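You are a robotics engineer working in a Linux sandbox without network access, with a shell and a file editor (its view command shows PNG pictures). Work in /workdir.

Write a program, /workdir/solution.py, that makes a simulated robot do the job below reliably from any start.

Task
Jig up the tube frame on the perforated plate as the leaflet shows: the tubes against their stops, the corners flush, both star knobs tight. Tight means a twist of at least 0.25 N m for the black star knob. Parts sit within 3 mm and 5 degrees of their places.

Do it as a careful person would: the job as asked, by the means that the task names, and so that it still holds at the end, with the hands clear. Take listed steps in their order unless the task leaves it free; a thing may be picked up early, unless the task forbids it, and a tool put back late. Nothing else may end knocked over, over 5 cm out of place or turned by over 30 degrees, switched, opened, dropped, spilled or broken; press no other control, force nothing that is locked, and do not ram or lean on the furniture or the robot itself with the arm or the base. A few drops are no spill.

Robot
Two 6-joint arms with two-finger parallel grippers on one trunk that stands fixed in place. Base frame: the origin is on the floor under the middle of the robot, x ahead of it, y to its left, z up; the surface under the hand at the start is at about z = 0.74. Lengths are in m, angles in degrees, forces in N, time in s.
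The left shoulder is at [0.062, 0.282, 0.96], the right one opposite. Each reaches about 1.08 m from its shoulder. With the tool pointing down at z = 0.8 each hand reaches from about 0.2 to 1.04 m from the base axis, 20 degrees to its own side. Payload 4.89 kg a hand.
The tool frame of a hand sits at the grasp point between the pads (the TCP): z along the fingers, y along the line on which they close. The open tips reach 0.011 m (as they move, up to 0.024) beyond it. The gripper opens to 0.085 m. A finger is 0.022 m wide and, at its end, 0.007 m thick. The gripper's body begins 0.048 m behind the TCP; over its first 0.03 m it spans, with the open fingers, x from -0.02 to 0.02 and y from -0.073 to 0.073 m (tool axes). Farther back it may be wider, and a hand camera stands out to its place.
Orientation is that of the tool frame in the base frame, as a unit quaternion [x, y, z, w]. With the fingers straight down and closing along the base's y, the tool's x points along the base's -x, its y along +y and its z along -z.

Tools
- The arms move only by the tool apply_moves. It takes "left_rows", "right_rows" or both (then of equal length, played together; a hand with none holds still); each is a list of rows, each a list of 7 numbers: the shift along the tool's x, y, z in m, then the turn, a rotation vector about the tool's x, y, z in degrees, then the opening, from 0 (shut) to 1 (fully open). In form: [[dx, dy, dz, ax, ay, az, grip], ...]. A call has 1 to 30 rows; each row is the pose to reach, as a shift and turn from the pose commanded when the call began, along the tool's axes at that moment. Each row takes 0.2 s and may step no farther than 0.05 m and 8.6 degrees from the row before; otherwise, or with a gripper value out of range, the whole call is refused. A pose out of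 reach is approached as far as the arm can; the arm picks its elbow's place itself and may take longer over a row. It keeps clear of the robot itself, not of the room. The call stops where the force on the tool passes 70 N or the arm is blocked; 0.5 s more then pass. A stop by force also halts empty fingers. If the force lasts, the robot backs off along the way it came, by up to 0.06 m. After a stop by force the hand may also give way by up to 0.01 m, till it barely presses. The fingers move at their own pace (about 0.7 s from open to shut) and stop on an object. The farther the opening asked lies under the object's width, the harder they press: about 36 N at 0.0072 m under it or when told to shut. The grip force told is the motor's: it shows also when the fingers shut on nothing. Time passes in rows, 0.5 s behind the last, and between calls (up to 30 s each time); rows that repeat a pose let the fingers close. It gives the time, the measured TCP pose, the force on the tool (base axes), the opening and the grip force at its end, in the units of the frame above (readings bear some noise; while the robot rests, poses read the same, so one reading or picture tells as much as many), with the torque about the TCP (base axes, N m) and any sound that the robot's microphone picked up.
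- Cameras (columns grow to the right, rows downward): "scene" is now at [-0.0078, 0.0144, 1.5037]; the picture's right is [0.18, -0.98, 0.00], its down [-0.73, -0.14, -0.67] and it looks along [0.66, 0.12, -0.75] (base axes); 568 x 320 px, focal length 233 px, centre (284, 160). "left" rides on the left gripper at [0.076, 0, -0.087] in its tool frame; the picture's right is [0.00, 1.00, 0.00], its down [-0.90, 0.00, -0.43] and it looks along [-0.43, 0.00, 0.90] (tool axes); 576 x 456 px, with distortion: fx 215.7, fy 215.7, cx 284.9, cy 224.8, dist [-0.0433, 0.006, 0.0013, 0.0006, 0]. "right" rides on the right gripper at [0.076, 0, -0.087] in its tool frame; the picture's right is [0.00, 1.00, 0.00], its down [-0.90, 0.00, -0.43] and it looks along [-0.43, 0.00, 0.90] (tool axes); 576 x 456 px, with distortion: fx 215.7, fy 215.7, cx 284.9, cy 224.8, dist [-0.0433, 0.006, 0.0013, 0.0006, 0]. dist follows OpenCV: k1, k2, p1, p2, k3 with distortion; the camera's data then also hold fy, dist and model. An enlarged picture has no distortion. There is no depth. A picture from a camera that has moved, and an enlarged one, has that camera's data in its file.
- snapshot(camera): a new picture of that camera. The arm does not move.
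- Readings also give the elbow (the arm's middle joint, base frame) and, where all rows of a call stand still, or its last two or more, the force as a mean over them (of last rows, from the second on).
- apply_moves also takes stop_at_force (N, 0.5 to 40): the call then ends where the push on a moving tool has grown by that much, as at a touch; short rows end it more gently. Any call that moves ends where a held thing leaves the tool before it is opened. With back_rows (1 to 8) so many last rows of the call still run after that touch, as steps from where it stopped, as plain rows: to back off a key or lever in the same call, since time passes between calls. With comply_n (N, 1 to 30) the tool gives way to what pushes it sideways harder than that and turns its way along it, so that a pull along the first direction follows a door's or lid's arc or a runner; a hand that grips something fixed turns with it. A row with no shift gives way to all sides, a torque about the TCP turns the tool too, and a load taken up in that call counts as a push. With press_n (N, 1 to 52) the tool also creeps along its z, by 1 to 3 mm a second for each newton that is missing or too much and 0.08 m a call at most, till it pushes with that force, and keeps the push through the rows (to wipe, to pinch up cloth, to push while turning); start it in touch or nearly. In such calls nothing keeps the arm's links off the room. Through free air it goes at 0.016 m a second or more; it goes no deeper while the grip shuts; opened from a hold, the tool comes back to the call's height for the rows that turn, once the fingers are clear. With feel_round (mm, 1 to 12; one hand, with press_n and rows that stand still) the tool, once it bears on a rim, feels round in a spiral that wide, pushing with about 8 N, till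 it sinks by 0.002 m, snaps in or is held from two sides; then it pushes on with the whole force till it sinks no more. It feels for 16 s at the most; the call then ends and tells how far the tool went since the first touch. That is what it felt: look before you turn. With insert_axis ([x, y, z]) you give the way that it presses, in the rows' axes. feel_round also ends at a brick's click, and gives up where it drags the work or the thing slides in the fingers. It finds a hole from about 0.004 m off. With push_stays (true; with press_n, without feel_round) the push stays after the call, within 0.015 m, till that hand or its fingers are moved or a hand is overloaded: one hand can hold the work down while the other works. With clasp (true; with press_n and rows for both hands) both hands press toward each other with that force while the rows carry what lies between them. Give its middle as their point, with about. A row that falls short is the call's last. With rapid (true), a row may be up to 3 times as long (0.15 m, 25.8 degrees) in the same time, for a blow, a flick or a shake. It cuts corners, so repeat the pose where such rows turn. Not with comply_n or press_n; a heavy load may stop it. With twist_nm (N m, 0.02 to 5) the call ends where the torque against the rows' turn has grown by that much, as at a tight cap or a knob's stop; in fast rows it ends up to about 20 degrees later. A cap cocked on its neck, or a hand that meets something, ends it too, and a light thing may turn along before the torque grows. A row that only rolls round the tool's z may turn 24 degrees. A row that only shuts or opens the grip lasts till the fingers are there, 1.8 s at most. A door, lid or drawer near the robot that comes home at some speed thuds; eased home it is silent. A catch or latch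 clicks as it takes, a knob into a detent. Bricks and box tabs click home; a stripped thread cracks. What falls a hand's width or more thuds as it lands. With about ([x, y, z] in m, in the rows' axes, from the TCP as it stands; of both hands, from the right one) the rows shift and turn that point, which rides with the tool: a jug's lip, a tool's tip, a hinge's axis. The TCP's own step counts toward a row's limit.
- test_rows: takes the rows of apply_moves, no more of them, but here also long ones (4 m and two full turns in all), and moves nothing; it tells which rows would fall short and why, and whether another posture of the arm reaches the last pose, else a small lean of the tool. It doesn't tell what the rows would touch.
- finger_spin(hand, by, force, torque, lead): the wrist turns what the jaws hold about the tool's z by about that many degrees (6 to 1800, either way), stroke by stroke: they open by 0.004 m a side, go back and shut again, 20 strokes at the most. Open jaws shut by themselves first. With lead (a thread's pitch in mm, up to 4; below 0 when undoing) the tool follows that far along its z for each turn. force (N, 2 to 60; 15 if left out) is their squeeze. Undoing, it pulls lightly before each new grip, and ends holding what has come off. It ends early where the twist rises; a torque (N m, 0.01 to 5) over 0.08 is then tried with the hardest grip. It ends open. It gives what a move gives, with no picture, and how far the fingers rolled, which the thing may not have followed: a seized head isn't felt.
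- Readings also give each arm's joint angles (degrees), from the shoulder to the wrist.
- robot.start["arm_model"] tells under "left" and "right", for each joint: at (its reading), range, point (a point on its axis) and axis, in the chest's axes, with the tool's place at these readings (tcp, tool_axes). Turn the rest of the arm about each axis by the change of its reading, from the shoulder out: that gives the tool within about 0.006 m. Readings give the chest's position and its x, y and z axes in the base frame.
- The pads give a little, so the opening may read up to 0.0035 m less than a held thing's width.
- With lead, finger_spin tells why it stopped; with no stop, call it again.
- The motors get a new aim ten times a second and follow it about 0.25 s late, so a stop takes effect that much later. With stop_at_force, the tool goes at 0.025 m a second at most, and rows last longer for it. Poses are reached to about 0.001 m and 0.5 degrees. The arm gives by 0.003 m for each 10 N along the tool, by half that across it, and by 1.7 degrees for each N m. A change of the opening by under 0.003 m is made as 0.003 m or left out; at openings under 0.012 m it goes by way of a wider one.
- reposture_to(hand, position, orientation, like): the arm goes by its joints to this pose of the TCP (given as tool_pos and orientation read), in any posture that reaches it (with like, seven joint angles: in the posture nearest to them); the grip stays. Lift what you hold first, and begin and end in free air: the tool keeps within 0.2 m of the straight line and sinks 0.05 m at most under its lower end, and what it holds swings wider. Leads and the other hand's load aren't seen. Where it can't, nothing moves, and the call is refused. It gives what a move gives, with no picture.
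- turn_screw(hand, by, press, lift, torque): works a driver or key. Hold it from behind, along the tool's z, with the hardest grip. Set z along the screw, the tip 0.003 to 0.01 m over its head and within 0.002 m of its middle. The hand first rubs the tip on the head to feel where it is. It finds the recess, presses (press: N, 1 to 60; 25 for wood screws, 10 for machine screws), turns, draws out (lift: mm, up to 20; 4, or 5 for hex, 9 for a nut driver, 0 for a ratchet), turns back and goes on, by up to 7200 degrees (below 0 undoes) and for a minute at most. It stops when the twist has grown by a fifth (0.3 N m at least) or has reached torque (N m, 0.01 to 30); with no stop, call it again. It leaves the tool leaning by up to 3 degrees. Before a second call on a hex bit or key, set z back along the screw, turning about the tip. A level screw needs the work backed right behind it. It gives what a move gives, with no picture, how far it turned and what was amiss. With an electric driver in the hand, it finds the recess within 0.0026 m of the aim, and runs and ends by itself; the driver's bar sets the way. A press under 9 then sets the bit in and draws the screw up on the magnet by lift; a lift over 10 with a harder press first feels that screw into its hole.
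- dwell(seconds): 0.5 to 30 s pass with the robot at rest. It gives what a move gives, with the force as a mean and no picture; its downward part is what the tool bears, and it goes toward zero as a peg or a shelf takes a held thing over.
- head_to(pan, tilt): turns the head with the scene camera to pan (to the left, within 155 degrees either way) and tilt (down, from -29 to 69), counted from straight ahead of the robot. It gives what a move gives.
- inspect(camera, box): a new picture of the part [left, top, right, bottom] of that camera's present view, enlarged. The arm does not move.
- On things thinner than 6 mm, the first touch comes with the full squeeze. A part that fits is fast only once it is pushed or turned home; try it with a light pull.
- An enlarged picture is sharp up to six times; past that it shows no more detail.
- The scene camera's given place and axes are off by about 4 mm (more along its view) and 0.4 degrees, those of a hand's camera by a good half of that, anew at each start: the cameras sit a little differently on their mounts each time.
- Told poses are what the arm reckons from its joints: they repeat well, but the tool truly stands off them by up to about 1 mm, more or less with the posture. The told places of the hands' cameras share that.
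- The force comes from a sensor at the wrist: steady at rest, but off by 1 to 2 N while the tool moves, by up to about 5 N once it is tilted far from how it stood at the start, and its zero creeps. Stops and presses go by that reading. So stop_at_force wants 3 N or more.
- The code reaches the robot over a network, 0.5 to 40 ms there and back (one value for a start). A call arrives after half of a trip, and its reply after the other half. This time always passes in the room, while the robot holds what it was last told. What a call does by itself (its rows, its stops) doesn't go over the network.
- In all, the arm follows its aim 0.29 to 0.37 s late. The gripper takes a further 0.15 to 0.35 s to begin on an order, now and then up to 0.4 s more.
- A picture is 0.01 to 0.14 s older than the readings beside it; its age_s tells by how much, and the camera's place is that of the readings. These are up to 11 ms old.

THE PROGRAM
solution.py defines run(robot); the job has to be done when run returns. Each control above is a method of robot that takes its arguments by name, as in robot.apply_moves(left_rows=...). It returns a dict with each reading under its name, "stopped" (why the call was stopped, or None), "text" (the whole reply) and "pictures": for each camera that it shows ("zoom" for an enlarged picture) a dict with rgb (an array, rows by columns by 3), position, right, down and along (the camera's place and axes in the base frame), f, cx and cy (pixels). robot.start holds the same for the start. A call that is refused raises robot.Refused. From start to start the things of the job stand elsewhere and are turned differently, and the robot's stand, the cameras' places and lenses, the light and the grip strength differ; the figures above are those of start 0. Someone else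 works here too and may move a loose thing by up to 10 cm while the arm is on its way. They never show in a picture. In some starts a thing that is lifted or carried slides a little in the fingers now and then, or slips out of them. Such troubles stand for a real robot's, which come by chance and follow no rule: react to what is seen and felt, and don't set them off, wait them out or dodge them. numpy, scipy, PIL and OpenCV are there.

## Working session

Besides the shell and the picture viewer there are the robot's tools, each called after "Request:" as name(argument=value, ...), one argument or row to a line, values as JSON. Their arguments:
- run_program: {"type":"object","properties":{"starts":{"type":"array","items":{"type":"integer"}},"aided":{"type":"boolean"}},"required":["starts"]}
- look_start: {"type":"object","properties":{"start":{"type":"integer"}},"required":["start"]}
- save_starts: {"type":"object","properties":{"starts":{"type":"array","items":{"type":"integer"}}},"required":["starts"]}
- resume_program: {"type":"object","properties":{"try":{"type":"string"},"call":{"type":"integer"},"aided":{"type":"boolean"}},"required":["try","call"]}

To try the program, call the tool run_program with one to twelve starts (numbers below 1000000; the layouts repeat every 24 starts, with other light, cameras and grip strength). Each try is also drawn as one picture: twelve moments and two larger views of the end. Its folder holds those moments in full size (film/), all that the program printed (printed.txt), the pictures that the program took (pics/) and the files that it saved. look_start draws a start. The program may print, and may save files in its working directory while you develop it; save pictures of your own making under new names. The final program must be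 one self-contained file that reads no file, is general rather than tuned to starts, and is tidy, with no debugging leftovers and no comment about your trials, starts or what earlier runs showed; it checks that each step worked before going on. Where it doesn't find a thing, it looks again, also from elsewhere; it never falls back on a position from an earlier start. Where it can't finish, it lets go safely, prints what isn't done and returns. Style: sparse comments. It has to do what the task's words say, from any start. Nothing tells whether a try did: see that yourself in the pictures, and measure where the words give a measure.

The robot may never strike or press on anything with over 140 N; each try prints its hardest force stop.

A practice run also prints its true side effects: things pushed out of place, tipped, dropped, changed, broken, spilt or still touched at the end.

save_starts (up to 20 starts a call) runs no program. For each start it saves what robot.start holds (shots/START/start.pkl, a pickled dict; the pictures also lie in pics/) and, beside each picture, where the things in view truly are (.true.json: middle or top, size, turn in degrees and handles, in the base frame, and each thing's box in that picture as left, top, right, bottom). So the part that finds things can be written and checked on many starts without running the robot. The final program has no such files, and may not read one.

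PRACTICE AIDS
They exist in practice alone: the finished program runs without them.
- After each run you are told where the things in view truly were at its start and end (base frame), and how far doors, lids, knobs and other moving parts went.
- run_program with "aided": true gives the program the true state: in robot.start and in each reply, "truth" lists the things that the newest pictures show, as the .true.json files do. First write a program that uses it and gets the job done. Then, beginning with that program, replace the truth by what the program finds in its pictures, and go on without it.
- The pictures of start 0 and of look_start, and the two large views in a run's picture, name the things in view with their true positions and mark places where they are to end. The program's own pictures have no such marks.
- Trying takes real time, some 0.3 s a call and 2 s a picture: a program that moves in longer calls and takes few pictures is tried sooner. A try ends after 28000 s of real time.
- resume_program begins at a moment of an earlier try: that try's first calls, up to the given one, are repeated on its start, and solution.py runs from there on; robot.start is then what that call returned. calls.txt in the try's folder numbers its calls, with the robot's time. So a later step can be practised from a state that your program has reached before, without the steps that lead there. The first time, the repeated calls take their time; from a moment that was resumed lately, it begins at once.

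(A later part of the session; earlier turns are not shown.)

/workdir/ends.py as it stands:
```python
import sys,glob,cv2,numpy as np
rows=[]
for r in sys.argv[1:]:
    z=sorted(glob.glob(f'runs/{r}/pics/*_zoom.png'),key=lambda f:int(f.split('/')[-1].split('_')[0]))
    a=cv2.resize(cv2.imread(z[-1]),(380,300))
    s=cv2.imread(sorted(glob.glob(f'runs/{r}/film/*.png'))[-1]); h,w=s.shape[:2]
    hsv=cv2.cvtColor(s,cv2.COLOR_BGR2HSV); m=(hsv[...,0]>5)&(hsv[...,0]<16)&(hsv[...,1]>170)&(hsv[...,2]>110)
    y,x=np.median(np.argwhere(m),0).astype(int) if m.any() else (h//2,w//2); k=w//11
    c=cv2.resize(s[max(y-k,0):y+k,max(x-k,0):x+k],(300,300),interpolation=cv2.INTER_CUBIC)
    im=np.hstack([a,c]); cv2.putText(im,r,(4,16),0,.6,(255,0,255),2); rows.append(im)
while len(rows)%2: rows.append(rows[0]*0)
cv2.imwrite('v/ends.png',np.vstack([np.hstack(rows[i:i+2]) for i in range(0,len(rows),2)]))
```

View /workdir/v/ends.png

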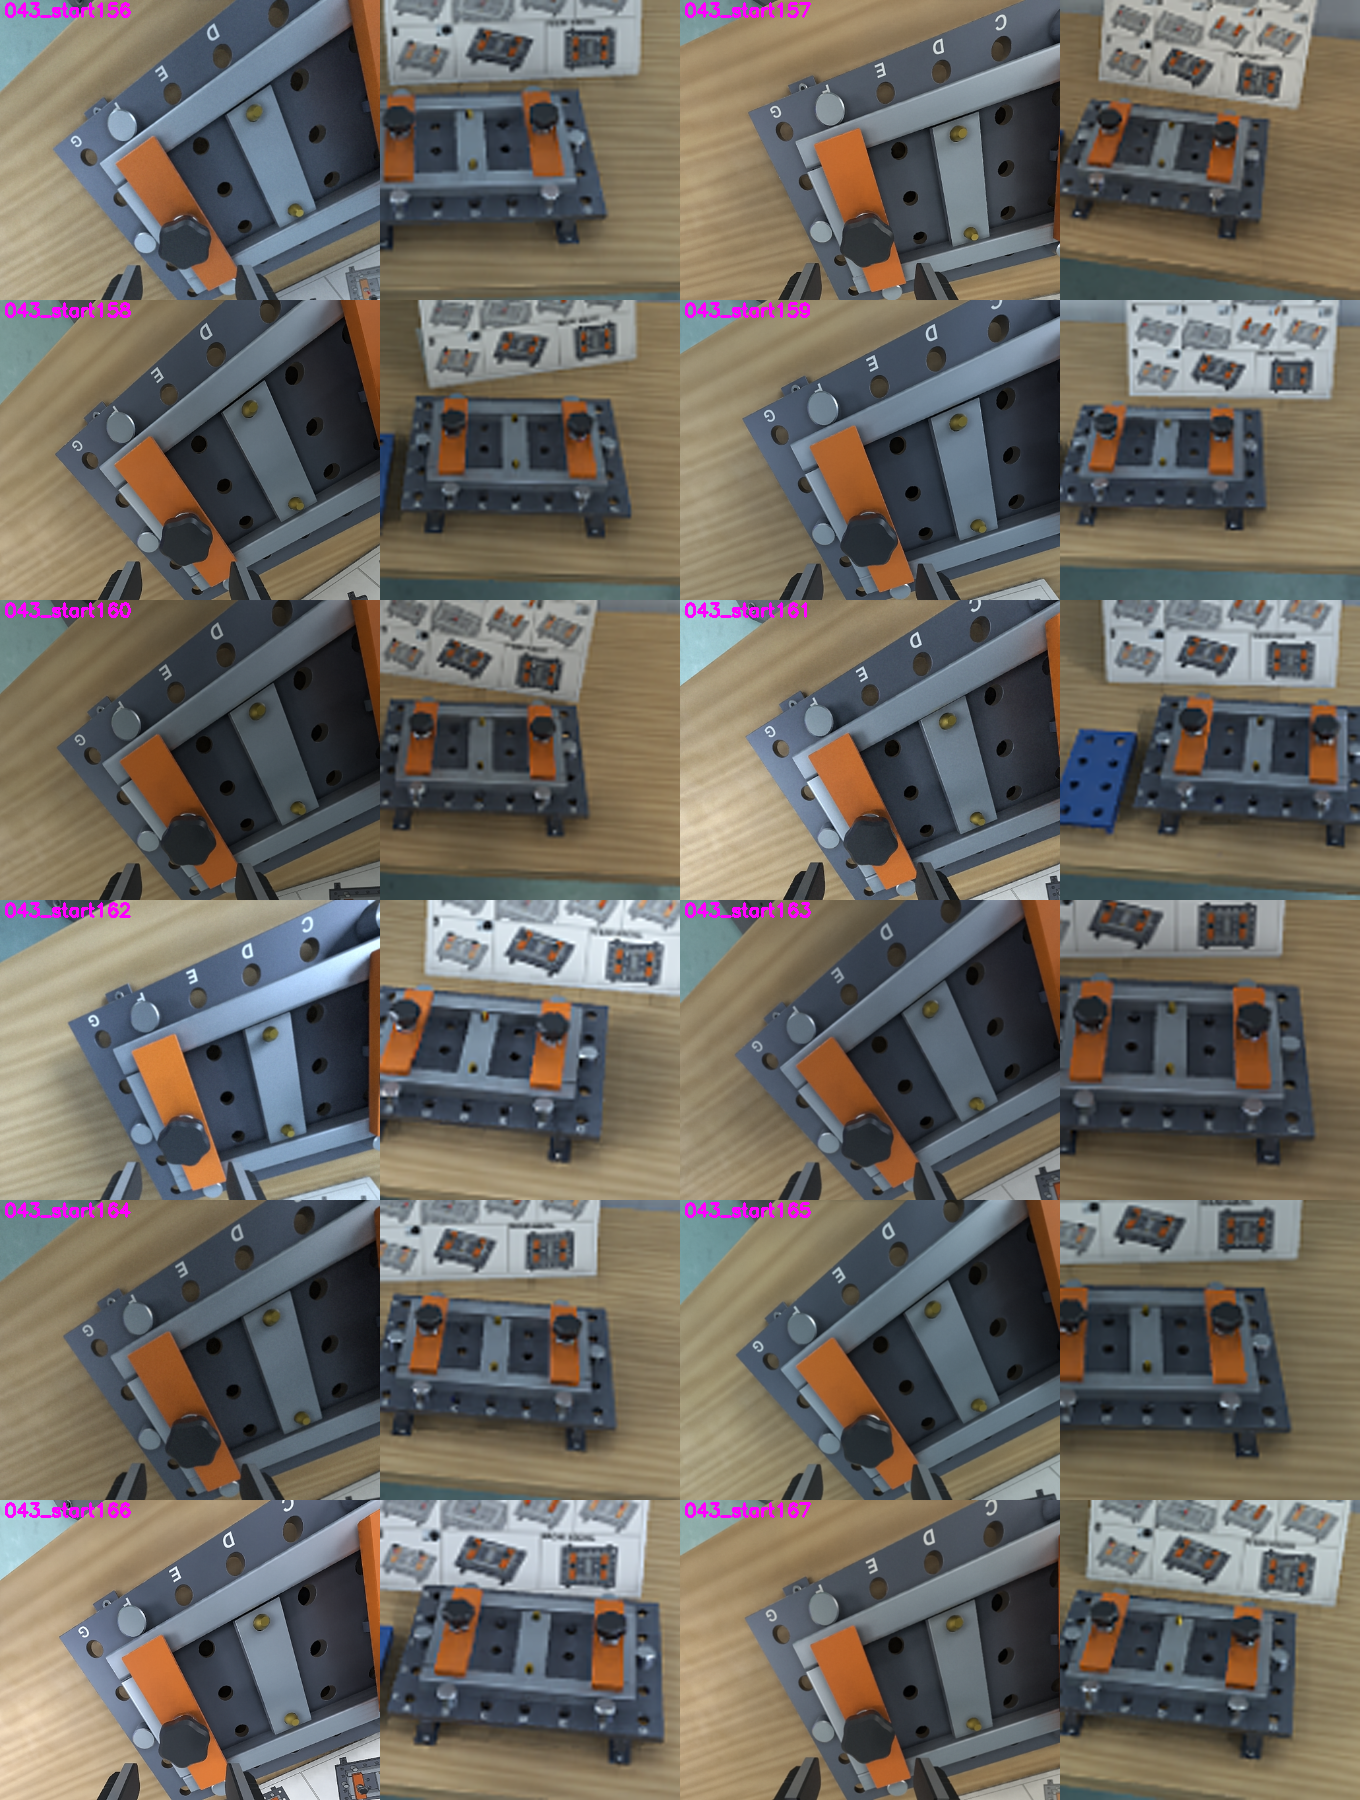

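Request:
run_program(
  starts=[168,169,170,171,172,173,174,175,176,177,178,179],
)

```text
start 168: the program ran to its end; ended at 809 s after 447 calls; force stops 0; side effects: none; picture: runs/044_start168/film.png
truly, at the start (base frame, m): silver stop middle [0.57, 0.38, 0.766], turned -90.0 degrees; silver stop middle [0.529, 0.18, 0.76], turned -149.0 degrees; silver stop middle [0.62, 0.38, 0.766], turned -90.0 degrees; silver stop middle [0.62, 0.33, 0.766], turned -90.0 degrees; silver stop middle [0.67, 0.38, 0.766], turned -90.0 degrees; silver stop middle [0.67, 0.33, 0.766], turned -90.0 degrees; brass locating pin middle [0.85, 0.525, 0.764], turned 12.0 degrees; brass locating pin middle [0.514, 0.359, 0.764], turned 111.0 degrees; long square tube middle [0.673, -0.115, 0.752], turned -11.0 degrees; short square tube middle [0.628, -0.279, 0.752], turned -1.0 degrees; orange clamp bar middle [0.592, 0.493, 0.746], turned 140.0 degrees; thrust ring middle [0.534, 0.612, 0.744], turned -15.0 degrees; long square tube middle [0.66, -0.195, 0.752], turned 0.0 degrees; short square tube middle [0.781, -0.283, 0.752], turned 10.0 degrees; orange clamp bar middle [0.719, 0.529, 0.746], turned -8.0 degrees; thrust ring middle [0.779, 0.406, 0.744], turned 159.0 degrees
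truly, at the end (base frame, m): silver stop middle [0.795, 0.0, 0.784], turned -122.0 degrees; silver stop middle [0.595, 0.2, 0.784], turned -157.0 degrees; silver stop middle [0.795, 0.2, 0.784], turned -104.0 degrees; silver stop middle [0.595, 0.0, 0.784], turned -150.0 degrees; silver stop middle [0.695, -0.05, 0.784], turned -146.0 degrees; silver stop middle [0.695, 0.25, 0.784], turned -157.0 degrees; brass locating pin middle [0.745, 0.1, 0.788], turned -17.0 degrees; brass locating pin middle [0.645, 0.1, 0.788], turned 95.0 degrees; long square tube middle [0.77, 0.1, 0.794], turned -90.0 degrees; short square tube middle [0.694, 0.225, 0.794], turned 0.0 degrees; orange clamp bar middle [0.695, 0.2, 0.813], turned 90.0 degrees; thrust ring middle [0.696, 0.0, 0.823], turned -67.0 degrees; long square tube middle [0.62, 0.1, 0.794], turned -90.0 degrees; short square tube middle [0.694, -0.026, 0.794], turned 0.0 degrees; orange clamp bar middle [0.695, 0.0, 0.813], turned -90.0 degrees; thrust ring middle [0.695, 0.2, 0.823], turned 143.0 degrees
The frame is jigged up and both knobs are tight.

start 169: the program ran to its end; ended at 992 s after 495 calls; force stops 0; side effects: none; picture: runs/044_start169/film.png
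truly, at the start (base frame, m): silver stop middle [0.67, 0.23, 0.766], turned -90.0 degrees; silver stop middle [0.67, 0.18, 0.766], turned -90.0 degrees; silver stop middle [0.72, 0.23, 0.766], turned -90.0 degrees; silver stop middle [0.72, 0.18, 0.766], turned -90.0 degrees; silver stop middle [0.77, 0.23, 0.766], turned -90.0 degrees; silver stop middle [0.8, 0.137, 0.76], turned 101.0 degrees; brass locating pin middle [1.008, 0.143, 0.764], turned -10.0 degrees; brass locating pin middle [0.937, -0.052, 0.764], turned 89.0 degrees; long square tube middle [0.763, -0.272, 0.752], turned 4.0 degrees; short square tube middle [0.702, -0.403, 0.752], turned -5.0 degrees; orange clamp bar middle [0.806, 0.296, 0.746], turned 92.0 degrees; thrust ring middle [0.623, 0.147, 0.744], turned -52.0 degrees; long square tube middle [0.766, -0.334, 0.752], turned 1.0 degrees; short square tube middle [0.94, -0.491, 0.752], turned -174.0 degrees; orange clamp bar middle [0.781, 0.437, 0.746], turned 134.0 degrees; drilled cross plate middle [0.726, -0.6, 0.745], turned 135.0 degrees
truly, at the end (base frame, m): silver stop middle [0.795, -0.2, 0.784], turned -91.0 degrees; silver stop middle [0.695, -0.15, 0.784], turned -112.0 degrees; silver stop middle [0.895, 0.05, 0.784], turned -98.0 degrees; silver stop middle [0.695, 0.05, 0.784], turned -90.0 degrees; silver stop middle [0.795, 0.1, 0.784], turned -124.0 degrees; silver stop middle [0.895, -0.15, 0.784], turned 19.0 degrees; brass locating pin middle [0.845, -0.05, 0.788], turned -25.0 degrees; brass locating pin middle [0.745, -0.05, 0.788], turned 104.0 degrees; long square tube middle [0.87, -0.05, 0.794], turned 90.0 degrees; short square tube middle [0.795, 0.075, 0.794], turned -1.0 degrees; orange clamp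 bar middle [0.796, 0.049, 0.813], turned 90.0 degrees; thrust ring middle [0.795, 0.049, 0.823], turned -51.0 degrees; long square tube middle [0.72, -0.049, 0.794], turned 90.0 degrees; short square tube middle [0.795, -0.175, 0.794], turned -180.0 degrees; orange clamp bar middle [0.796, -0.15, 0.813], turned 90.0 degrees; thrust ring middle [0.795, -0.151, 0.823], turned -120.0 degrees
stopped in row 5 (left hand): the held thing left the tool; the commanded pose is now the measured one; looking again
The frame is jigged up and both knobs are tight.

start 170: the program ran to its end; ended at 1187 s after 651 calls; force stops 0; side effects: none; picture: runs/044_start170/film.png
truly, at the start (base frame, m): silver stop middle [0.57, 0.28, 0.766], turned -90.0 degrees; silver stop middle [0.529, 0.202, 0.76], turned 138.0 degrees; silver stop middle [0.62, 0.28, 0.766], turned -90.0 degrees; silver stop middle [0.62, 0.23, 0.766], turned -90.0 degrees; silver stop middle [0.67, 0.28, 0.766], turned -90.0 degrees; silver stop middle [0.67, 0.23, 0.766], turned -90.0 degrees; brass locating pin middle [0.851, -0.035, 0.764], turned -113.0 degrees; brass locating pin middle [0.754, 0.517, 0.764], turned 73.0 degrees; long square tube middle [0.688, -0.203, 0.752], turned 8.0 degrees; short square tube middle [0.616, -0.36, 0.752], turned -138.0 degrees; orange clamp bar middle [0.595, 0.337, 0.746], turned 99.0 degrees; thrust ring middle [0.573, 0.487, 0.744], turned -124.0 degrees; long square tube middle [0.707, -0.277, 0.752], turned 1.0 degrees; short square tube middle [0.896, -0.351, 0.752], turned -26.0 degrees; orange clamp bar middle [0.621, 0.409, 0.746], turned -89.0 degrees; thrust ring middle [0.746, 0.405, 0.744], turned -148.0 degrees
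truly, at the end (base frame, m): silver stop middle [0.795, 0.1, 0.784], turned 176.0 degrees; silver stop middle [0.595, 0.1, 0.784], turned 125.0 degrees; silver stop middle [0.695, -0.15, 0.784], turned -126.0 degrees; silver stop middle [0.595, -0.1, 0.784], turned -101.0 degrees; silver stop middle [0.695, 0.15, 0.784], turned -134.0 degrees; silver stop middle [0.795, -0.1, 0.784], turned 11.0 degrees; brass locating pin middle [0.645, 0.0, 0.788], turned -103.0 degrees; brass locating pin middle [0.745, 0.0, 0.788], turned 35.0 degrees; long square tube middle [0.62, 0.0, 0.794], turned 90.0 degrees; short square tube middle [0.696, 0.125, 0.794], turned 180.0 degrees; orange clamp bar middle [0.695, -0.1, 0.813], turned 90.0 degrees; thrust ring middle [0.695, -0.1, 0.823], turned -170.0 degrees; long square tube middle [0.77, 0.0, 0.794], turned 90.0 degrees; short square tube middle [0.695, -0.126, 0.794], turned 0.0 degrees; orange clamp bar middle [0.695, 0.099, 0.813], turned -90.0 degrees; drilled cross plate middle [0.695, 0.001, 0.795], turned -90.0 degrees
stopped in row 3 (left hand): the held thing left the tool; the commanded pose is now the measured one; looking again
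stopped in row 4 (left hand): the held thing left the tool; the commanded pose is now the measured one; looking again
the long tube won't go in; looking again
The frame is jigged up and both knobs are tight.

start 171: the program ran to its end; ended at 901 s after 485 calls; force stops 0; side effects: none; picture: runs/044_start171/film.png
truly, at the start (base frame, m): silver stop middle [0.741, 0.328, 0.76], turned -97.0 degrees; silver stop middle [0.62, 0.18, 0.766], turned -90.0 degrees; silver stop middle [0.67, 0.23, 0.766], turned -90.0 degrees; silver stop middle [0.67, 0.18, 0.766], turned -90.0 degrees; silver stop middle [0.812, 0.252, 0.76], turned -128.0 degrees; silver stop middle [0.72, 0.18, 0.766], turned -90.0 degrees; brass locating pin middle [0.578, 0.105, 0.764], turned -47.0 degrees; brass locating pin middle [0.605, -0.098, 0.764], turned 16.0 degrees; long square tube middle [0.711, -0.256, 0.752], turned 10.0 degrees; short square tube middle [0.692, -0.457, 0.752], turned -23.0 degrees; orange clamp bar middle [0.841, 0.513, 0.746], turned -99.0 degrees; thrust ring middle [0.897, 0.215, 0.744], turned -72.0 degrees; long square tube middle [0.695, -0.365, 0.752], turned 12.0 degrees; short square tube middle [0.876, -0.449, 0.752], turned 3.0 degrees; orange clamp bar middle [0.713, 0.416, 0.746], turned 105.0 degrees; thrust ring middle [0.629, 0.299, 0.744], turned 142.0 degrees
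truly, at the end (base frame, m): silver stop middle [0.845, -0.15, 0.784], turned -126.0 degrees; silver stop middle [0.645, 0.05, 0.784], turned -98.0 degrees; silver stop middle [0.745, -0.2, 0.784], turned -90.0 degrees; silver stop middle [0.645, -0.15, 0.784], turned -112.0 degrees; silver stop middle [0.845, 0.05, 0.784], turned -145.0 degrees; silver stop middle [0.745, 0.1, 0.784], turned -124.0 degrees; brass locating pin middle [0.795, -0.05, 0.788], turned -51.0 degrees; brass locating pin middle [0.695, -0.05, 0.788], turned -15.0 degrees; long square tube middle [0.67, -0.05, 0.794], turned 90.0 degrees; short square tube middle [0.745, 0.075, 0.794], turned 0.0 degrees; orange clamp bar middle [0.746, -0.15, 0.813], turned -90.0 degrees; thrust ring middle [0.745, 0.05, 0.823], turned -77.0 degrees; long square tube middle [0.82, -0.05, 0.794], turned 90.0 degrees; short square tube middle [0.745, -0.175, 0.794], turned 0.0 degrees; orange clamp bar middle [0.745, 0.049, 0.813], turned 90.0 degrees; thrust ring middle [0.745, -0.15, 0.823], turned 112.0 degrees
the knob is no longer there; looking again
The frame is jigged up and both knobs are tight.

start 172: the program ran to its end; ended at 1104 s after 618 calls; force stops 0; side effects: none; picture: runs/044_start172/film.png
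truly, at the start (base frame, m): silver stop middle [0.417, 0.303, 0.76], turned 64.0 degrees; silver stop middle [0.397, 0.211, 0.752], turned 92.0 degrees; silver stop middle [0.52, 0.28, 0.766], turned -90.0 degrees; silver stop middle [0.52, 0.23, 0.766], turned -90.0 degrees; silver stop middle [0.57, 0.28, 0.766], turned -90.0 degrees; silver stop middle [0.57, 0.23, 0.766], turned -90.0 degrees; brass locating pin middle [0.521, 0.51, 0.764], turned 19.0 degrees; brass locating pin middle [0.788, 0.27, 0.764], turned -163.0 degrees; long square tube middle [0.554, -0.203, 0.752], turned -11.0 degrees; short square tube middle [0.481, -0.369, 0.752], turned 134.0 degrees; orange clamp bar middle [0.531, 0.359, 0.746], turned -90.0 degrees; thrust ring middle [0.589, 0.527, 0.744], turned 41.0 degrees; long square tube middle [0.576, -0.279, 0.752], turned 2.0 degrees; short square tube middle [0.849, -0.351, 0.752], turned 141.0 degrees; orange clamp bar middle [0.494, 0.421, 0.746], turned -92.0 degrees; thrust ring middle [0.776, 0.378, 0.744], turned 162.0 degrees
truly, at the end (base frame, m): silver stop middle [0.695, 0.1, 0.784], turned 58.0 degrees; silver stop middle [0.695, -0.1, 0.784], turned -85.0 degrees; silver stop middle [0.595, -0.15, 0.784], turned -124.0 degrees; silver stop middle [0.495, 0.1, 0.784], turned -101.0 degrees; silver stop middle [0.595, 0.15, 0.784], turned -126.0 degrees; silver stop middle [0.495, -0.1, 0.784], turned -118.0 degrees; brass locating pin middle [0.645, 0.0, 0.788], turned -27.0 degrees; brass locating pin middle [0.545, 0.0, 0.788], turned 167.0 degrees; long square tube middle [0.52, -0.002, 0.794], turned 90.0 degrees; short square tube middle [0.595, -0.126, 0.794], turned 180.0 degrees; orange clamp bar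 middle [0.596, -0.1, 0.813], turned -90.0 degrees; thrust ring middle [0.595, -0.1, 0.823], turned -19.0 degrees; long square tube middle [0.67, 0.0, 0.794], turned 90.0 degrees; short square tube middle [0.594, 0.125, 0.794], turned -180.0 degrees; orange clamp bar middle [0.596, 0.1, 0.813], turned -90.0 degrees; thrust ring middle [0.594, 0.1, 0.823], turned 131.0 degrees
the short tube is no longer there; looking again
stopped in row 5 (right hand): the held thing left the tool; the commanded pose is now the measured one; looking again
stopped in row 8 (right hand): the held thing left the tool; the commanded pose is now the measured one; looking again
The frame is jigged up and both knobs are tight.

start 173: the program ran to its end; ended at 1166 s after 623 calls; force stops 0; side effects: none; picture: runs/044_start173/film.png
truly, at the start (base frame, m): silver stop middle [0.623, 0.468, 0.76], turned -70.0 degrees; silver stop middle [0.67, 0.33, 0.766], turned -90.0 degrees; silver stop middle [0.72, 0.38, 0.766], turned -90.0 degrees; silver stop middle [0.72, 0.33, 0.766], turned -90.0 degrees; silver stop middle [0.893, 0.392, 0.76], turned 4.0 degrees; silver stop middle [0.77, 0.33, 0.766], turned -90.0 degrees; brass locating pin middle [0.653, 0.597, 0.764], turned -133.0 degrees; brass locating pin middle [1.02, 0.389, 0.764], turned 163.0 degrees; long square tube middle [0.752, -0.102, 0.752], turned -1.0 degrees; short square tube middle [0.688, -0.284, 0.752], turned 135.0 degrees; orange clamp bar middle [0.924, 0.576, 0.746], turned -14.0 degrees; thrust ring middle [0.835, 0.587, 0.744], turned 107.0 degrees; long square tube middle [0.881, -0.162, 0.752], turned 0.0 degrees; short square tube middle [0.883, -0.244, 0.752], turned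 -34.0 degrees; orange clamp bar middle [0.736, 0.51, 0.746], turned -87.0 degrees; thrust ring middle [0.735, 0.603, 0.744], turned -46.0 degrees
truly, at the end (base frame, m): silver stop middle [0.895, 0.0, 0.784], turned -101.0 degrees; silver stop middle [0.695, 0.2, 0.784], turned -101.0 degrees; silver stop middle [0.795, -0.05, 0.784], turned -146.0 degrees; silver stop middle [0.695, 0.0, 0.784], turned -146.0 degrees; silver stop middle [0.895, 0.2, 0.784], turned -11.0 degrees; silver stop middle [0.795, 0.25, 0.784], turned -126.0 degrees; brass locating pin middle [0.745, 0.1, 0.788], turned 179.0 degrees; brass locating pin middle [0.845, 0.1, 0.788], turned 156.0 degrees; long square tube middle [0.72, 0.099, 0.794], turned -90.0 degrees; short square tube middle [0.796, 0.225, 0.794], turned 179.0 degrees; orange clamp bar middle [0.796, -0.001, 0.813], turned -90.0 degrees; thrust ring middle [0.795, 0.2, 0.823], turned 78.0 degrees; long square tube middle [0.871, 0.099, 0.794], turned -90.0 degrees; short square tube middle [0.795, -0.026, 0.794], turned 0.0 degrees; orange clamp bar middle [0.794, 0.2, 0.813], turned -90.0 degrees; thrust ring middle [0.795, 0.0, 0.823], turned -91.0 degrees
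stopped in row 4 (left hand): the held thing left the tool; the commanded pose is now the measured one; looking again
stopped in row 4 (left hand): the held thing left the tool; the commanded pose is now the measured one; looking again
the short tube is no longer there; looking again
stopped in row 5 (right hand): the held thing left the tool; the commanded pose is now the measured one; looking again
The frame is jigged up and both knobs are tight.

start 174: the program ran to its end; ended at 911 s after 495 calls; force stops 0; side effects: none; picture: runs/044_start174/film.png
truly, at the start (base frame, m): silver stop middle [0.58, 0.398, 0.76], turned -130.0 degrees; silver stop middle [0.62, 0.33, 0.766], turned -90.0 degrees; silver stop middle [0.67, 0.38, 0.766], turned -90.0 degrees; silver stop middle [0.662, 0.289, 0.76], turned -39.0 degrees; silver stop middle [0.775, 0.424, 0.76], turned 53.0 degrees; silver stop middle [0.72, 0.33, 0.766], turned -90.0 degrees; brass locating pin middle [0.592, 0.017, 0.764], turned -44.0 degrees; brass locating pin middle [0.795, 0.295, 0.764], turned 54.0 degrees; long square tube middle [0.769, -0.102, 0.752], turned 8.0 degrees; short square tube middle [0.644, -0.25, 0.752], turned 1.0 degrees; orange clamp bar middle [0.657, 0.473, 0.746], turned 88.0 degrees; thrust ring middle [0.773, 0.539, 0.744], turned -31.0 degrees; long square tube middle [0.789, -0.187, 0.752], turned -7.0 degrees; short square tube middle [0.875, -0.266, 0.752], turned 12.0 degrees; orange clamp bar middle [0.66, 0.613, 0.746], turned -163.0 degrees; thrust ring middle [0.874, 0.538, 0.744], turned 92.0 degrees
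truly, at the end (base frame, m): silver stop middle [0.845, 0.2, 0.784], turned -63.0 degrees; silver stop middle [0.645, 0.2, 0.784], turned -98.0 degrees; silver stop middle [0.745, 0.25, 0.784], turned -134.0 degrees; silver stop middle [0.845, 0.0, 0.784], turned 34.0 degrees; silver stop middle [0.745, -0.05, 0.784], turned -77.0 degrees; silver stop middle [0.645, 0.0, 0.784], turned -114.0 degrees; brass locating pin middle [0.695, 0.1, 0.788], turned -30.0 degrees; brass locating pin middle [0.795, 0.1, 0.788], turned -44.0 degrees; long square tube middle [0.67, 0.099, 0.794], turned -90.0 degrees; short square tube middle [0.746, 0.225, 0.794], turned 0.0 degrees; orange clamp bar middle [0.746, 0.2, 0.813], turned 90.0 degrees; thrust ring middle [0.745, 0.2, 0.823], turned -62.0 degrees; long square tube middle [0.82, 0.1, 0.794], turned -90.0 degrees; short square tube middle [0.745, -0.026, 0.794], turned 0.0 degrees; orange clamp bar middle [0.746, 0.0, 0.813], turned 90.0 degrees; thrust ring middle [0.745, -0.001, 0.823], turned 55.0 degrees
the stop was missed; looking again
The frame is jigged up and both knobs are tight.

start 175: the program ran to its end; ended at 926 s after 515 calls; force stops 0; side effects: none; picture: runs/044_start175/film.png
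truly, at the start (base frame, m): silver stop middle [0.473, 0.228, 0.76], turned -94.0 degrees; silver stop middle [0.475, 0.05, 0.76], turned 8.0 degrees; silver stop middle [0.57, 0.28, 0.766], turned -90.0 degrees; silver stop middle [0.57, 0.23, 0.766], turned -90.0 degrees; silver stop middle [0.62, 0.28, 0.766], turned -90.0 degrees; silver stop middle [0.62, 0.23, 0.766], turned -90.0 degrees; brass locating pin middle [0.5, 0.174, 0.764], turned 160.0 degrees; brass locating pin middle [0.488, -0.082, 0.764], turned 83.0 degrees; long square tube middle [0.677, -0.205, 0.752], turned 10.0 degrees; short square tube middle [0.525, -0.443, 0.752], turned 57.0 degrees; orange clamp bar middle [0.557, 0.387, 0.746], turned -91.0 degrees; thrust ring middle [0.848, 0.499, 0.744], turned -107.0 degrees; long square tube middle [0.623, -0.289, 0.752], turned -8.0 degrees; short square tube middle [0.902, -0.294, 0.752], turned -115.0 degrees; orange clamp bar middle [0.576, 0.527, 0.746], turned 17.0 degrees; thrust ring middle [0.868, 0.31, 0.744], turned 17.0 degrees
truly, at the end (base frame, m): silver stop middle [0.645, -0.15, 0.784], turned -63.0 degrees; silver stop middle [0.545, 0.1, 0.784], turned 10.0 degrees; silver stop middle [0.745, -0.1, 0.784], turned -112.0 degrees; silver stop middle [0.545, -0.1, 0.784], turned -113.0 degrees; silver stop middle [0.745, 0.1, 0.784], turned -98.0 degrees; silver stop middle [0.645, 0.15, 0.784], turned -79.0 degrees; brass locating pin middle [0.695, 0.0, 0.788], turned 152.0 degrees; brass locating pin middle [0.595, 0.0, 0.788], turned 91.0 degrees; long square tube middle [0.57, 0.001, 0.794], turned 90.0 degrees; short square tube middle [0.645, -0.125, 0.794], turned 0.0 degrees; orange clamp bar middle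 [0.645, 0.1, 0.813], turned -90.0 degrees; thrust ring middle [0.645, -0.1, 0.823], turned -152.0 degrees; long square tube middle [0.72, 0.001, 0.794], turned 90.0 degrees; short square tube middle [0.646, 0.126, 0.794], turned 180.0 degrees; orange clamp bar middle [0.645, -0.1, 0.813], turned -90.0 degrees; thrust ring middle [0.645, 0.099, 0.823], turned -6.0 degrees
stopped in row 4 (right hand): the held thing left the tool; the commanded pose is now the measured one; looking again
The frame is jigged up and both knobs are tight.

start 176: the program ran to its end; ended at 861 s after 461 calls; force stops 0; side effects: none; picture: runs/044_start176/film.png
truly, at the start (base frame, m): silver stop middle [0.67, 0.28, 0.766], turned -90.0 degrees; silver stop middle [0.619, 0.098, 0.752], turned -63.0 degrees; silver stop middle [0.72, 0.28, 0.766], turned -90.0 degrees; silver stop middle [0.72, 0.23, 0.766], turned -90.0 degrees; silver stop middle [0.77, 0.28, 0.766], turned -90.0 degrees; silver stop middle [0.77, 0.23, 0.766], turned -90.0 degrees; brass locating pin middle [0.927, 0.41, 0.764], turned 131.0 degrees; brass locating pin middle [0.854, 0.225, 0.764], turned -162.0 degrees; long square tube middle [0.763, -0.207, 0.752], turned 12.0 degrees; short square tube middle [0.717, -0.384, 0.752], turned -14.0 degrees; orange clamp bar middle [0.792, 0.366, 0.746], turned -90.0 degrees; thrust ring middle [0.674, 0.516, 0.744], turned -17.0 degrees; long square tube middle [0.884, -0.298, 0.752], turned -1.0 degrees; short square tube middle [0.95, -0.363, 0.752], turned 18.0 degrees; orange clamp bar middle [0.748, 0.432, 0.746], turned -91.0 degrees; thrust ring middle [0.978, 0.511, 0.744], turned -57.0 degrees
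truly, at the end (base frame, m): silver stop middle [0.895, 0.1, 0.784], turned -104.0 degrees; silver stop middle [0.895, -0.1, 0.784], turned -117.0 degrees; silver stop middle [0.795, -0.15, 0.784], turned -148.0 degrees; silver stop middle [0.695, 0.1, 0.784], turned -76.0 degrees; silver stop middle [0.795, 0.15, 0.784], turned -125.0 degrees; silver stop middle [0.695, -0.1, 0.784], turned -90.0 degrees; brass locating pin middle [0.845, 0.0, 0.788], turned 109.0 degrees; brass locating pin middle [0.745, 0.0, 0.788], turned 174.0 degrees; long square tube middle [0.72, 0.0, 0.794], turned 90.0 degrees; short square tube middle [0.794, -0.126, 0.794], turned 0.0 degrees; orange clamp bar middle [0.796, 0.1, 0.813], turned -90.0 degrees; thrust ring middle [0.796, 0.1, 0.823], turned -54.0 degrees; long square tube middle [0.87, 0.001, 0.794], turned 90.0 degrees; short square tube middle [0.796, 0.125, 0.794], turned 0.0 degrees; orange clamp bar middle [0.795, -0.1, 0.813], turned -90.0 degrees; thrust ring middle [0.795, -0.101, 0.823], turned -95.0 degrees
The frame is jigged up and both knobs are tight.

start 177: the program ran to its end; ended at 877 s after 480 calls; force stops 0; side effects: none; picture: runs/044_start177/film.png
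truly, at the start (base frame, m): silver stop middle [0.513, 0.296, 0.76], turned 105.0 degrees; silver stop middle [0.57, 0.28, 0.766], turned -90.0 degrees; silver stop middle [0.62, 0.33, 0.766], turned -90.0 degrees; silver stop middle [0.624, 0.238, 0.76], turned -155.0 degrees; silver stop middle [0.67, 0.33, 0.766], turned -90.0 degrees; silver stop middle [0.67, 0.28, 0.766], turned -90.0 degrees; brass locating pin middle [0.733, 0.432, 0.764], turned -127.0 degrees; brass locating pin middle [0.609, 0.535, 0.764], turned -168.0 degrees; long square tube middle [0.701, -0.151, 0.752], turned 8.0 degrees; short square tube middle [0.68, -0.328, 0.752], turned 3.0 degrees; orange clamp bar middle [0.874, 0.566, 0.746], turned 146.0 degrees; thrust ring middle [0.834, 0.451, 0.744], turned -88.0 degrees; long square tube middle [0.762, -0.23, 0.752], turned 1.0 degrees; short square tube middle [0.854, -0.314, 0.752], turned -47.0 degrees; orange clamp bar middle [0.606, 0.432, 0.746], turned 78.0 degrees; thrust ring middle [0.672, 0.569, 0.744], turned 81.0 degrees
truly, at the end (base frame, m): silver stop middle [0.695, -0.1, 0.784], turned 67.0 degrees; silver stop middle [0.595, 0.15, 0.784], turned -97.0 degrees; silver stop middle [0.795, 0.15, 0.784], turned -99.0 degrees; silver stop middle [0.795, -0.05, 0.784], turned -86.0 degrees; silver stop middle [0.695, 0.2, 0.784], turned -125.0 degrees; silver stop middle [0.595, -0.05, 0.784], turned -90.0 degrees; brass locating pin middle [0.645, 0.05, 0.788], turned -165.0 degrees; brass locating pin middle [0.745, 0.05, 0.788], turned 154.0 degrees; long square tube middle [0.62, 0.051, 0.794], turned 90.0 degrees; short square tube middle [0.695, 0.175, 0.794], turned 0.0 degrees; orange clamp bar middle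 [0.694, -0.05, 0.813], turned 90.0 degrees; long square tube middle [0.77, 0.051, 0.794], turned 90.0 degrees; short square tube middle [0.695, -0.075, 0.794], turned 0.0 degrees; orange clamp bar middle [0.695, 0.149, 0.813], turned 90.0 degrees; thrust ring middle [0.695, -0.05, 0.823], turned 36.0 degrees; drilled cross plate middle [0.696, 0.05, 0.795], turned -90.0 degrees
the stop is no longer there; looking again
The frame is jigged up and both knobs are tight.

start 178: the program ran to its end; ended at 1166 s after 672 calls; force stops 0; side effects: none; picture: runs/044_start178/film.png
truly, at the start (base frame, m): silver stop middle [0.509, 0.287, 0.752], turned -87.0 degrees; silver stop middle [0.57, 0.23, 0.766], turned -90.0 degrees; silver stop middle [0.62, 0.28, 0.766], turned -90.0 degrees; silver stop middle [0.62, 0.23, 0.766], turned -90.0 degrees; silver stop middle [0.67, 0.28, 0.766], turned -90.0 degrees; silver stop middle [0.704, 0.194, 0.76], turned 165.0 degrees; brass locating pin middle [0.538, 0.428, 0.764], turned -178.0 degrees; brass locating pin middle [0.529, -0.042, 0.764], turned -127.0 degrees; long square tube middle [0.703, -0.217, 0.752], turned -2.0 degrees; short square tube middle [0.655, -0.369, 0.752], turned -8.0 degrees; orange clamp bar middle [0.63, 0.355, 0.746], turned -91.0 degrees; thrust ring middle [0.656, 0.428, 0.744], turned -154.0 degrees; long square tube middle [0.713, -0.295, 0.752], turned -2.0 degrees; short square tube middle [0.927, -0.389, 0.752], turned 173.0 degrees; orange clamp bar middle [0.769, 0.537, 0.746], turned -140.0 degrees; thrust ring middle [0.782, 0.336, 0.744], turned -84.0 degrees
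truly, at the end (base frame, m): silver stop middle [0.795, -0.1, 0.784], turned 11.0 degrees; silver stop middle [0.595, 0.1, 0.784], turned -104.0 degrees; silver stop middle [0.595, -0.1, 0.784], turned -124.0 degrees; silver stop middle [0.695, -0.15, 0.784], turned 124.0 degrees; silver stop middle [0.695, 0.15, 0.784], turned -134.0 degrees; silver stop middle [0.795, 0.1, 0.784], turned -123.0 degrees; brass locating pin middle [0.745, 0.0, 0.788], turned 151.0 degrees; brass locating pin middle [0.645, 0.0, 0.788], turned -112.0 degrees; long square tube middle [0.77, 0.0, 0.794], turned 90.0 degrees; short square tube middle [0.695, 0.125, 0.794], turned -1.0 degrees; orange clamp bar middle [0.695, 0.1, 0.813], turned -90.0 degrees; thrust ring middle [0.695, -0.1, 0.823], turned 176.0 degrees; long square tube middle [0.62, 0.001, 0.794], turned 90.0 degrees; short square tube middle [0.694, -0.126, 0.794], turned 180.0 degrees; orange clamp bar middle [0.695, -0.1, 0.813], turned -90.0 degrees; thrust ring middle [0.695, 0.1, 0.823], turned -100.0 degrees
stopped in row 3 (right hand): the held thing left the tool; the commanded pose is now the measured one; looking again
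stopped in row 8 (right hand): the held thing left the tool; the commanded pose is now the measured one; looking again
the short tube was missed; looking again
stopped in row 4 (left hand): the held thing left the tool; the commanded pose is now the measured one; looking again
The frame is jigged up and both knobs are tight.

start 179: the program ran to its end; ended at 769 s after 445 calls; force stops 0; side effects: none; picture: runs/044_start179/film.png
truly, at the start (base frame, m): silver stop middle [0.57, 0.28, 0.766], turned -90.0 degrees; silver stop middle [0.527, 0.241, 0.76], turned -145.0 degrees; silver stop middle [0.62, 0.28, 0.766], turned -90.0 degrees; silver stop middle [0.62, 0.23, 0.766], turned -90.0 degrees; silver stop middle [0.67, 0.28, 0.766], turned -90.0 degrees; silver stop middle [0.67, 0.23, 0.766], turned -90.0 degrees; brass locating pin middle [0.548, 0.075, 0.764], turned -37.0 degrees; brass locating pin middle [0.521, 0.409, 0.764], turned 73.0 degrees; long square tube middle [0.72, -0.202, 0.752], turned 8.0 degrees; short square tube middle [0.593, -0.364, 0.752], turned 3.0 degrees; orange clamp bar middle [0.641, 0.355, 0.746], turned -93.0 degrees; thrust ring middle [0.989, 0.241, 0.744], turned 180.0 degrees; long square tube middle [0.653, -0.293, 0.752], turned -3.0 degrees; short square tube middle [0.833, -0.411, 0.752], turned 118.0 degrees; orange clamp bar middle [0.641, 0.444, 0.746], turned -90.0 degrees; thrust ring middle [0.576, 0.547, 0.744], turned 125.0 degrees
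truly, at the end (base frame, m): silver stop middle [0.795, -0.1, 0.784], turned -102.0 degrees; silver stop middle [0.695, -0.15, 0.784], turned 176.0 degrees; silver stop middle [0.795, 0.1, 0.784], turned -99.0 degrees; silver stop middle [0.595, 0.1, 0.784], turned -89.0 degrees; silver stop middle [0.695, 0.15, 0.784], turned -134.0 degrees; silver stop middle [0.595, -0.1, 0.784], turned -101.0 degrees; brass locating pin middle [0.645, 0.0, 0.788], turned -53.0 degrees; brass locating pin middle [0.745, 0.0, 0.788], turned 43.0 degrees; long square tube middle [0.62, 0.0, 0.794], turned 90.0 degrees; short square tube middle [0.696, 0.125, 0.794], turned -1.0 degrees; orange clamp bar middle [0.695, 0.099, 0.813], turned -90.0 degrees; thrust ring middle [0.695, -0.1, 0.823], turned 149.0 degrees; long square tube middle [0.77, 0.001, 0.794], turned 90.0 degrees; short square tube middle [0.696, -0.125, 0.794], turned -180.0 degrees; orange clamp bar middle [0.695, -0.1, 0.813], turned -90.0 degrees; thrust ring middle [0.695, 0.1, 0.823], turned 88.0 degrees
The frame is jigged up and both knobs are tight.
```

```bash
cd /workdir && bash -c 'python ends.py 044_start{168..179}' && for p in "left the tool" "in the way" "was missed" "no longer there" "won't go in" "Stopped" "Not done"; do echo "$p: $(cat runs/04[34]_*/printed.txt | grep -c "$p") in $(grep -l "$p" runs/04[34]_*/printed.txt | wc -l)"; done; md5sum solution.py v/solution_043.py; ls runs/044_start170 | head; tail -30 runs/044_start170/calls.txt | cut -c1-220
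```

```text
left the tool: 24 in 11
in the way: 0 in 0
was missed: 4 in 4
no longer there: 5 in 5
won't go in: 1 in 1
Stopped: 0 in 0
Not done: 0 in 0
191be12c121e98143cc0a462f5a21e5c  solution.py
191be12c121e98143cc0a462f5a21e5c  v/solution_043.py
calls.txt
film
film.png
pics
printed.txt
solution.py
622 1126.8 s apply_moves
623 1130.8 s apply_moves
624 1131.8 s apply_moves
625 1135.2 s apply_moves
626 1136.4 s apply_moves
627 1138.5 s apply_moves
628 1142.9 s apply_moves
629 1144.1 s apply_moves
630 1147.5 s apply_moves
631 1148.7 s apply_moves
632 1150.5 s apply_moves
633 1154.5 s apply_moves
634 1155.7 s apply_moves
635 1159.2 s apply_moves
636 1160.4 s apply_moves
637 1162.4 s apply_moves
638 1164.0 s apply_moves
639 1165.2 s apply_moves
640 1166.4 s apply_moves
641 1167.6 s apply_moves
642 1169.6 s apply_moves
643 1173.1 s apply_moves
644 1174.3 s apply_moves
645 1175.1 s apply_moves
646 1176.3 s apply_moves
647 1178.3 s apply_moves
648 1179.4 s apply_moves
649 1181.0 s apply_moves
650 1182.1 s apply_moves
651 1186.7 s apply_moves
```

View /workdir/v/ends.png

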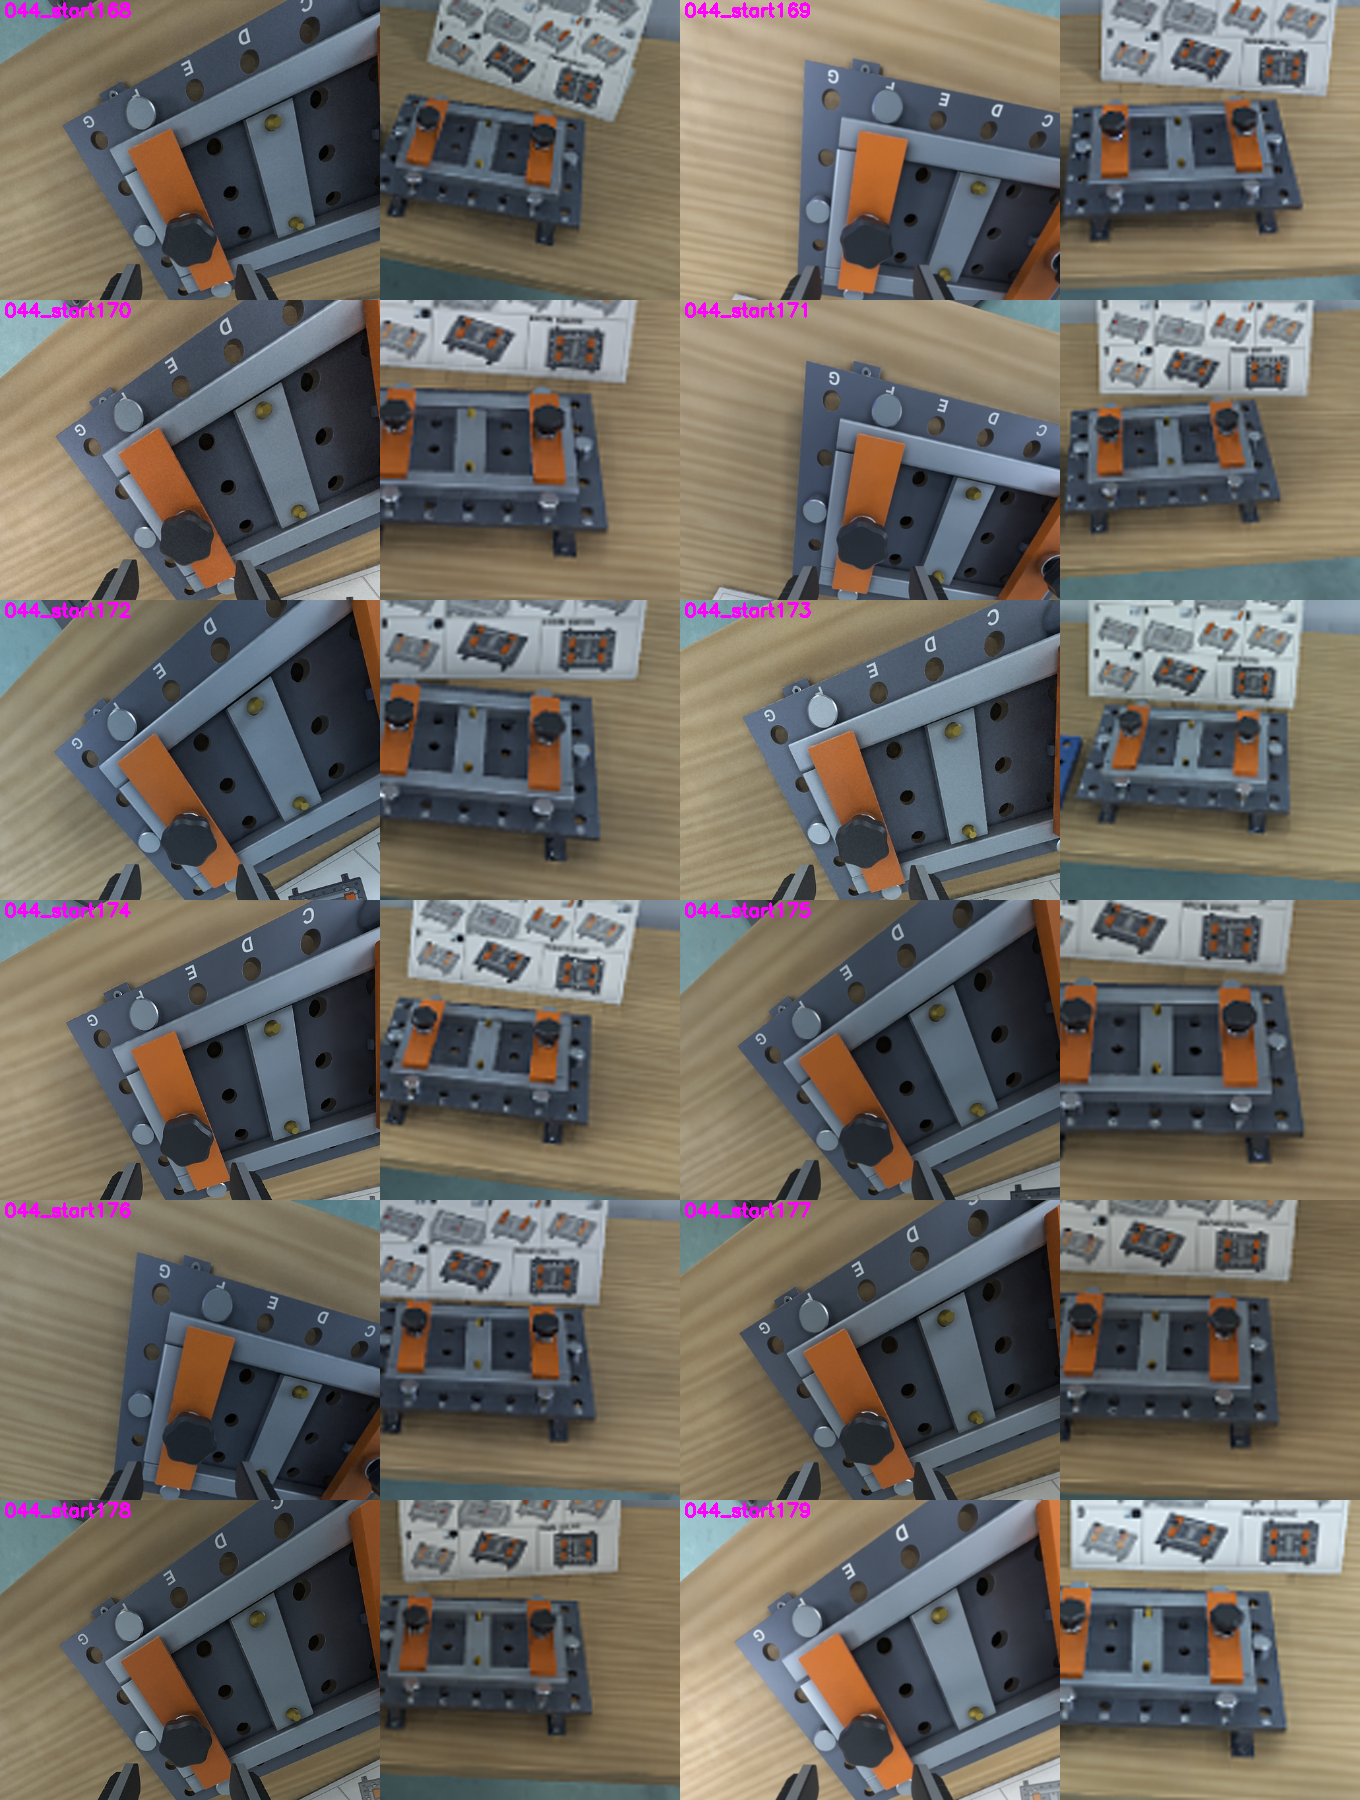

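```bash
cd /workdir && cmp solution.py runs/044_start179/solution.py && echo same_as_last_run; grep -nE "^(import|from) " solution.py; echo ---; grep -nEi "open\(|pickle|imwrite|imread|np\.(save|load)|truth|debug|todo|trial|sleep|start [0-9]" solution.py; echo ---; grep -n "print(" solution.py; echo ---; grep -nE "#" solution.py | cut -c1-170; head -20 solution.py
```

```text
same_as_last_run
6:import copy
7:from collections import Counter, namedtuple
8:from contextlib import suppress
9:from dataclasses import dataclass, replace
10:from functools import cache
11:from itertools import chain, islice, product, zip_longest
13:import cv2
14:import numpy as np
15:from scipy.optimize import least_squares
16:from scipy.spatial.distance import cdist
17:from scipy.spatial.transform import Rotation
---
---
1996:                print(f"{surprise}; looking again")
2012:            print(f"Stopped: {trouble}")
2015:    print("Not done: " + ", ".join(left) if left else "The frame is jigged up and both knobs are tight.")
---
34:# ---------------------------------------------------------------- geometry
104:# ---------------------------------------------------------------- shapes
299:# An upright box with half sizes a and b, or a cylinder of radius a, from its foot to its top.
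341:# ---------------------------------------------------------------- the hand's outline
375:# ---------------------------------------------------------------- pictures
627:# ---------------------------------------------------------------- finding things
953:# ---------------------------------------------------------------- arms
954:# An aim is [x, y, z, yaw, lean]: the fingers always close along a level line, and lean
955:# tips them about that line, away from the hand's camera.
1121:# ---------------------------------------------------------------- planning
1123:# Width across the grip, its height on the upright part, and the lowest place for the finger tips (mm).
1127:SPARES = ((10 * MM, 0), (5 * MM, 1.5))  # room between the open fingers and the part, and its cost
1399:        # A leaning hand reaches farther, but its tips must keep out of holes.
1489:# ---------------------------------------------------------------- the job
1546:    # Parts slide downward, so any other shift needs stronger evidence.
1562:BERTHS = ((12 * MM, 0), (6 * MM, 0.3), (2 * MM, 0.6))  # room beside tall things, and its cost
1586:    # -------- moving
1647:    # -------- looking
1763:    # -------- handling
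1814:        # Nothing guides a long tube lengthwise, so the hand's drift that way is taken out.
1944:            # A snug knob can't turn to suit the fingers, so they move on by whole lobes.
"""Jig up the tube frame on the perforated plate, in the leaflet's order.

Stops go in B1 F1 A3 G3 B5 F5 and pins in D2 D4; then come the long tubes, short tubes,
cross plate, clamp bars, thrust rings and star knobs. Lengths are in m, angles in degrees.
"""
import copy
from collections import Counter, namedtuple
from contextlib import suppress
from dataclasses import dataclass, replace
from functools import cache
from itertools import chain, islice, product, zip_longest

import cv2
import numpy as np
from scipy.optimize import least_squares
from scipy.spatial.distance import cdist
from scipy.spatial.transform import Rotation

MM = 0.001
TABLE = 0.740
```

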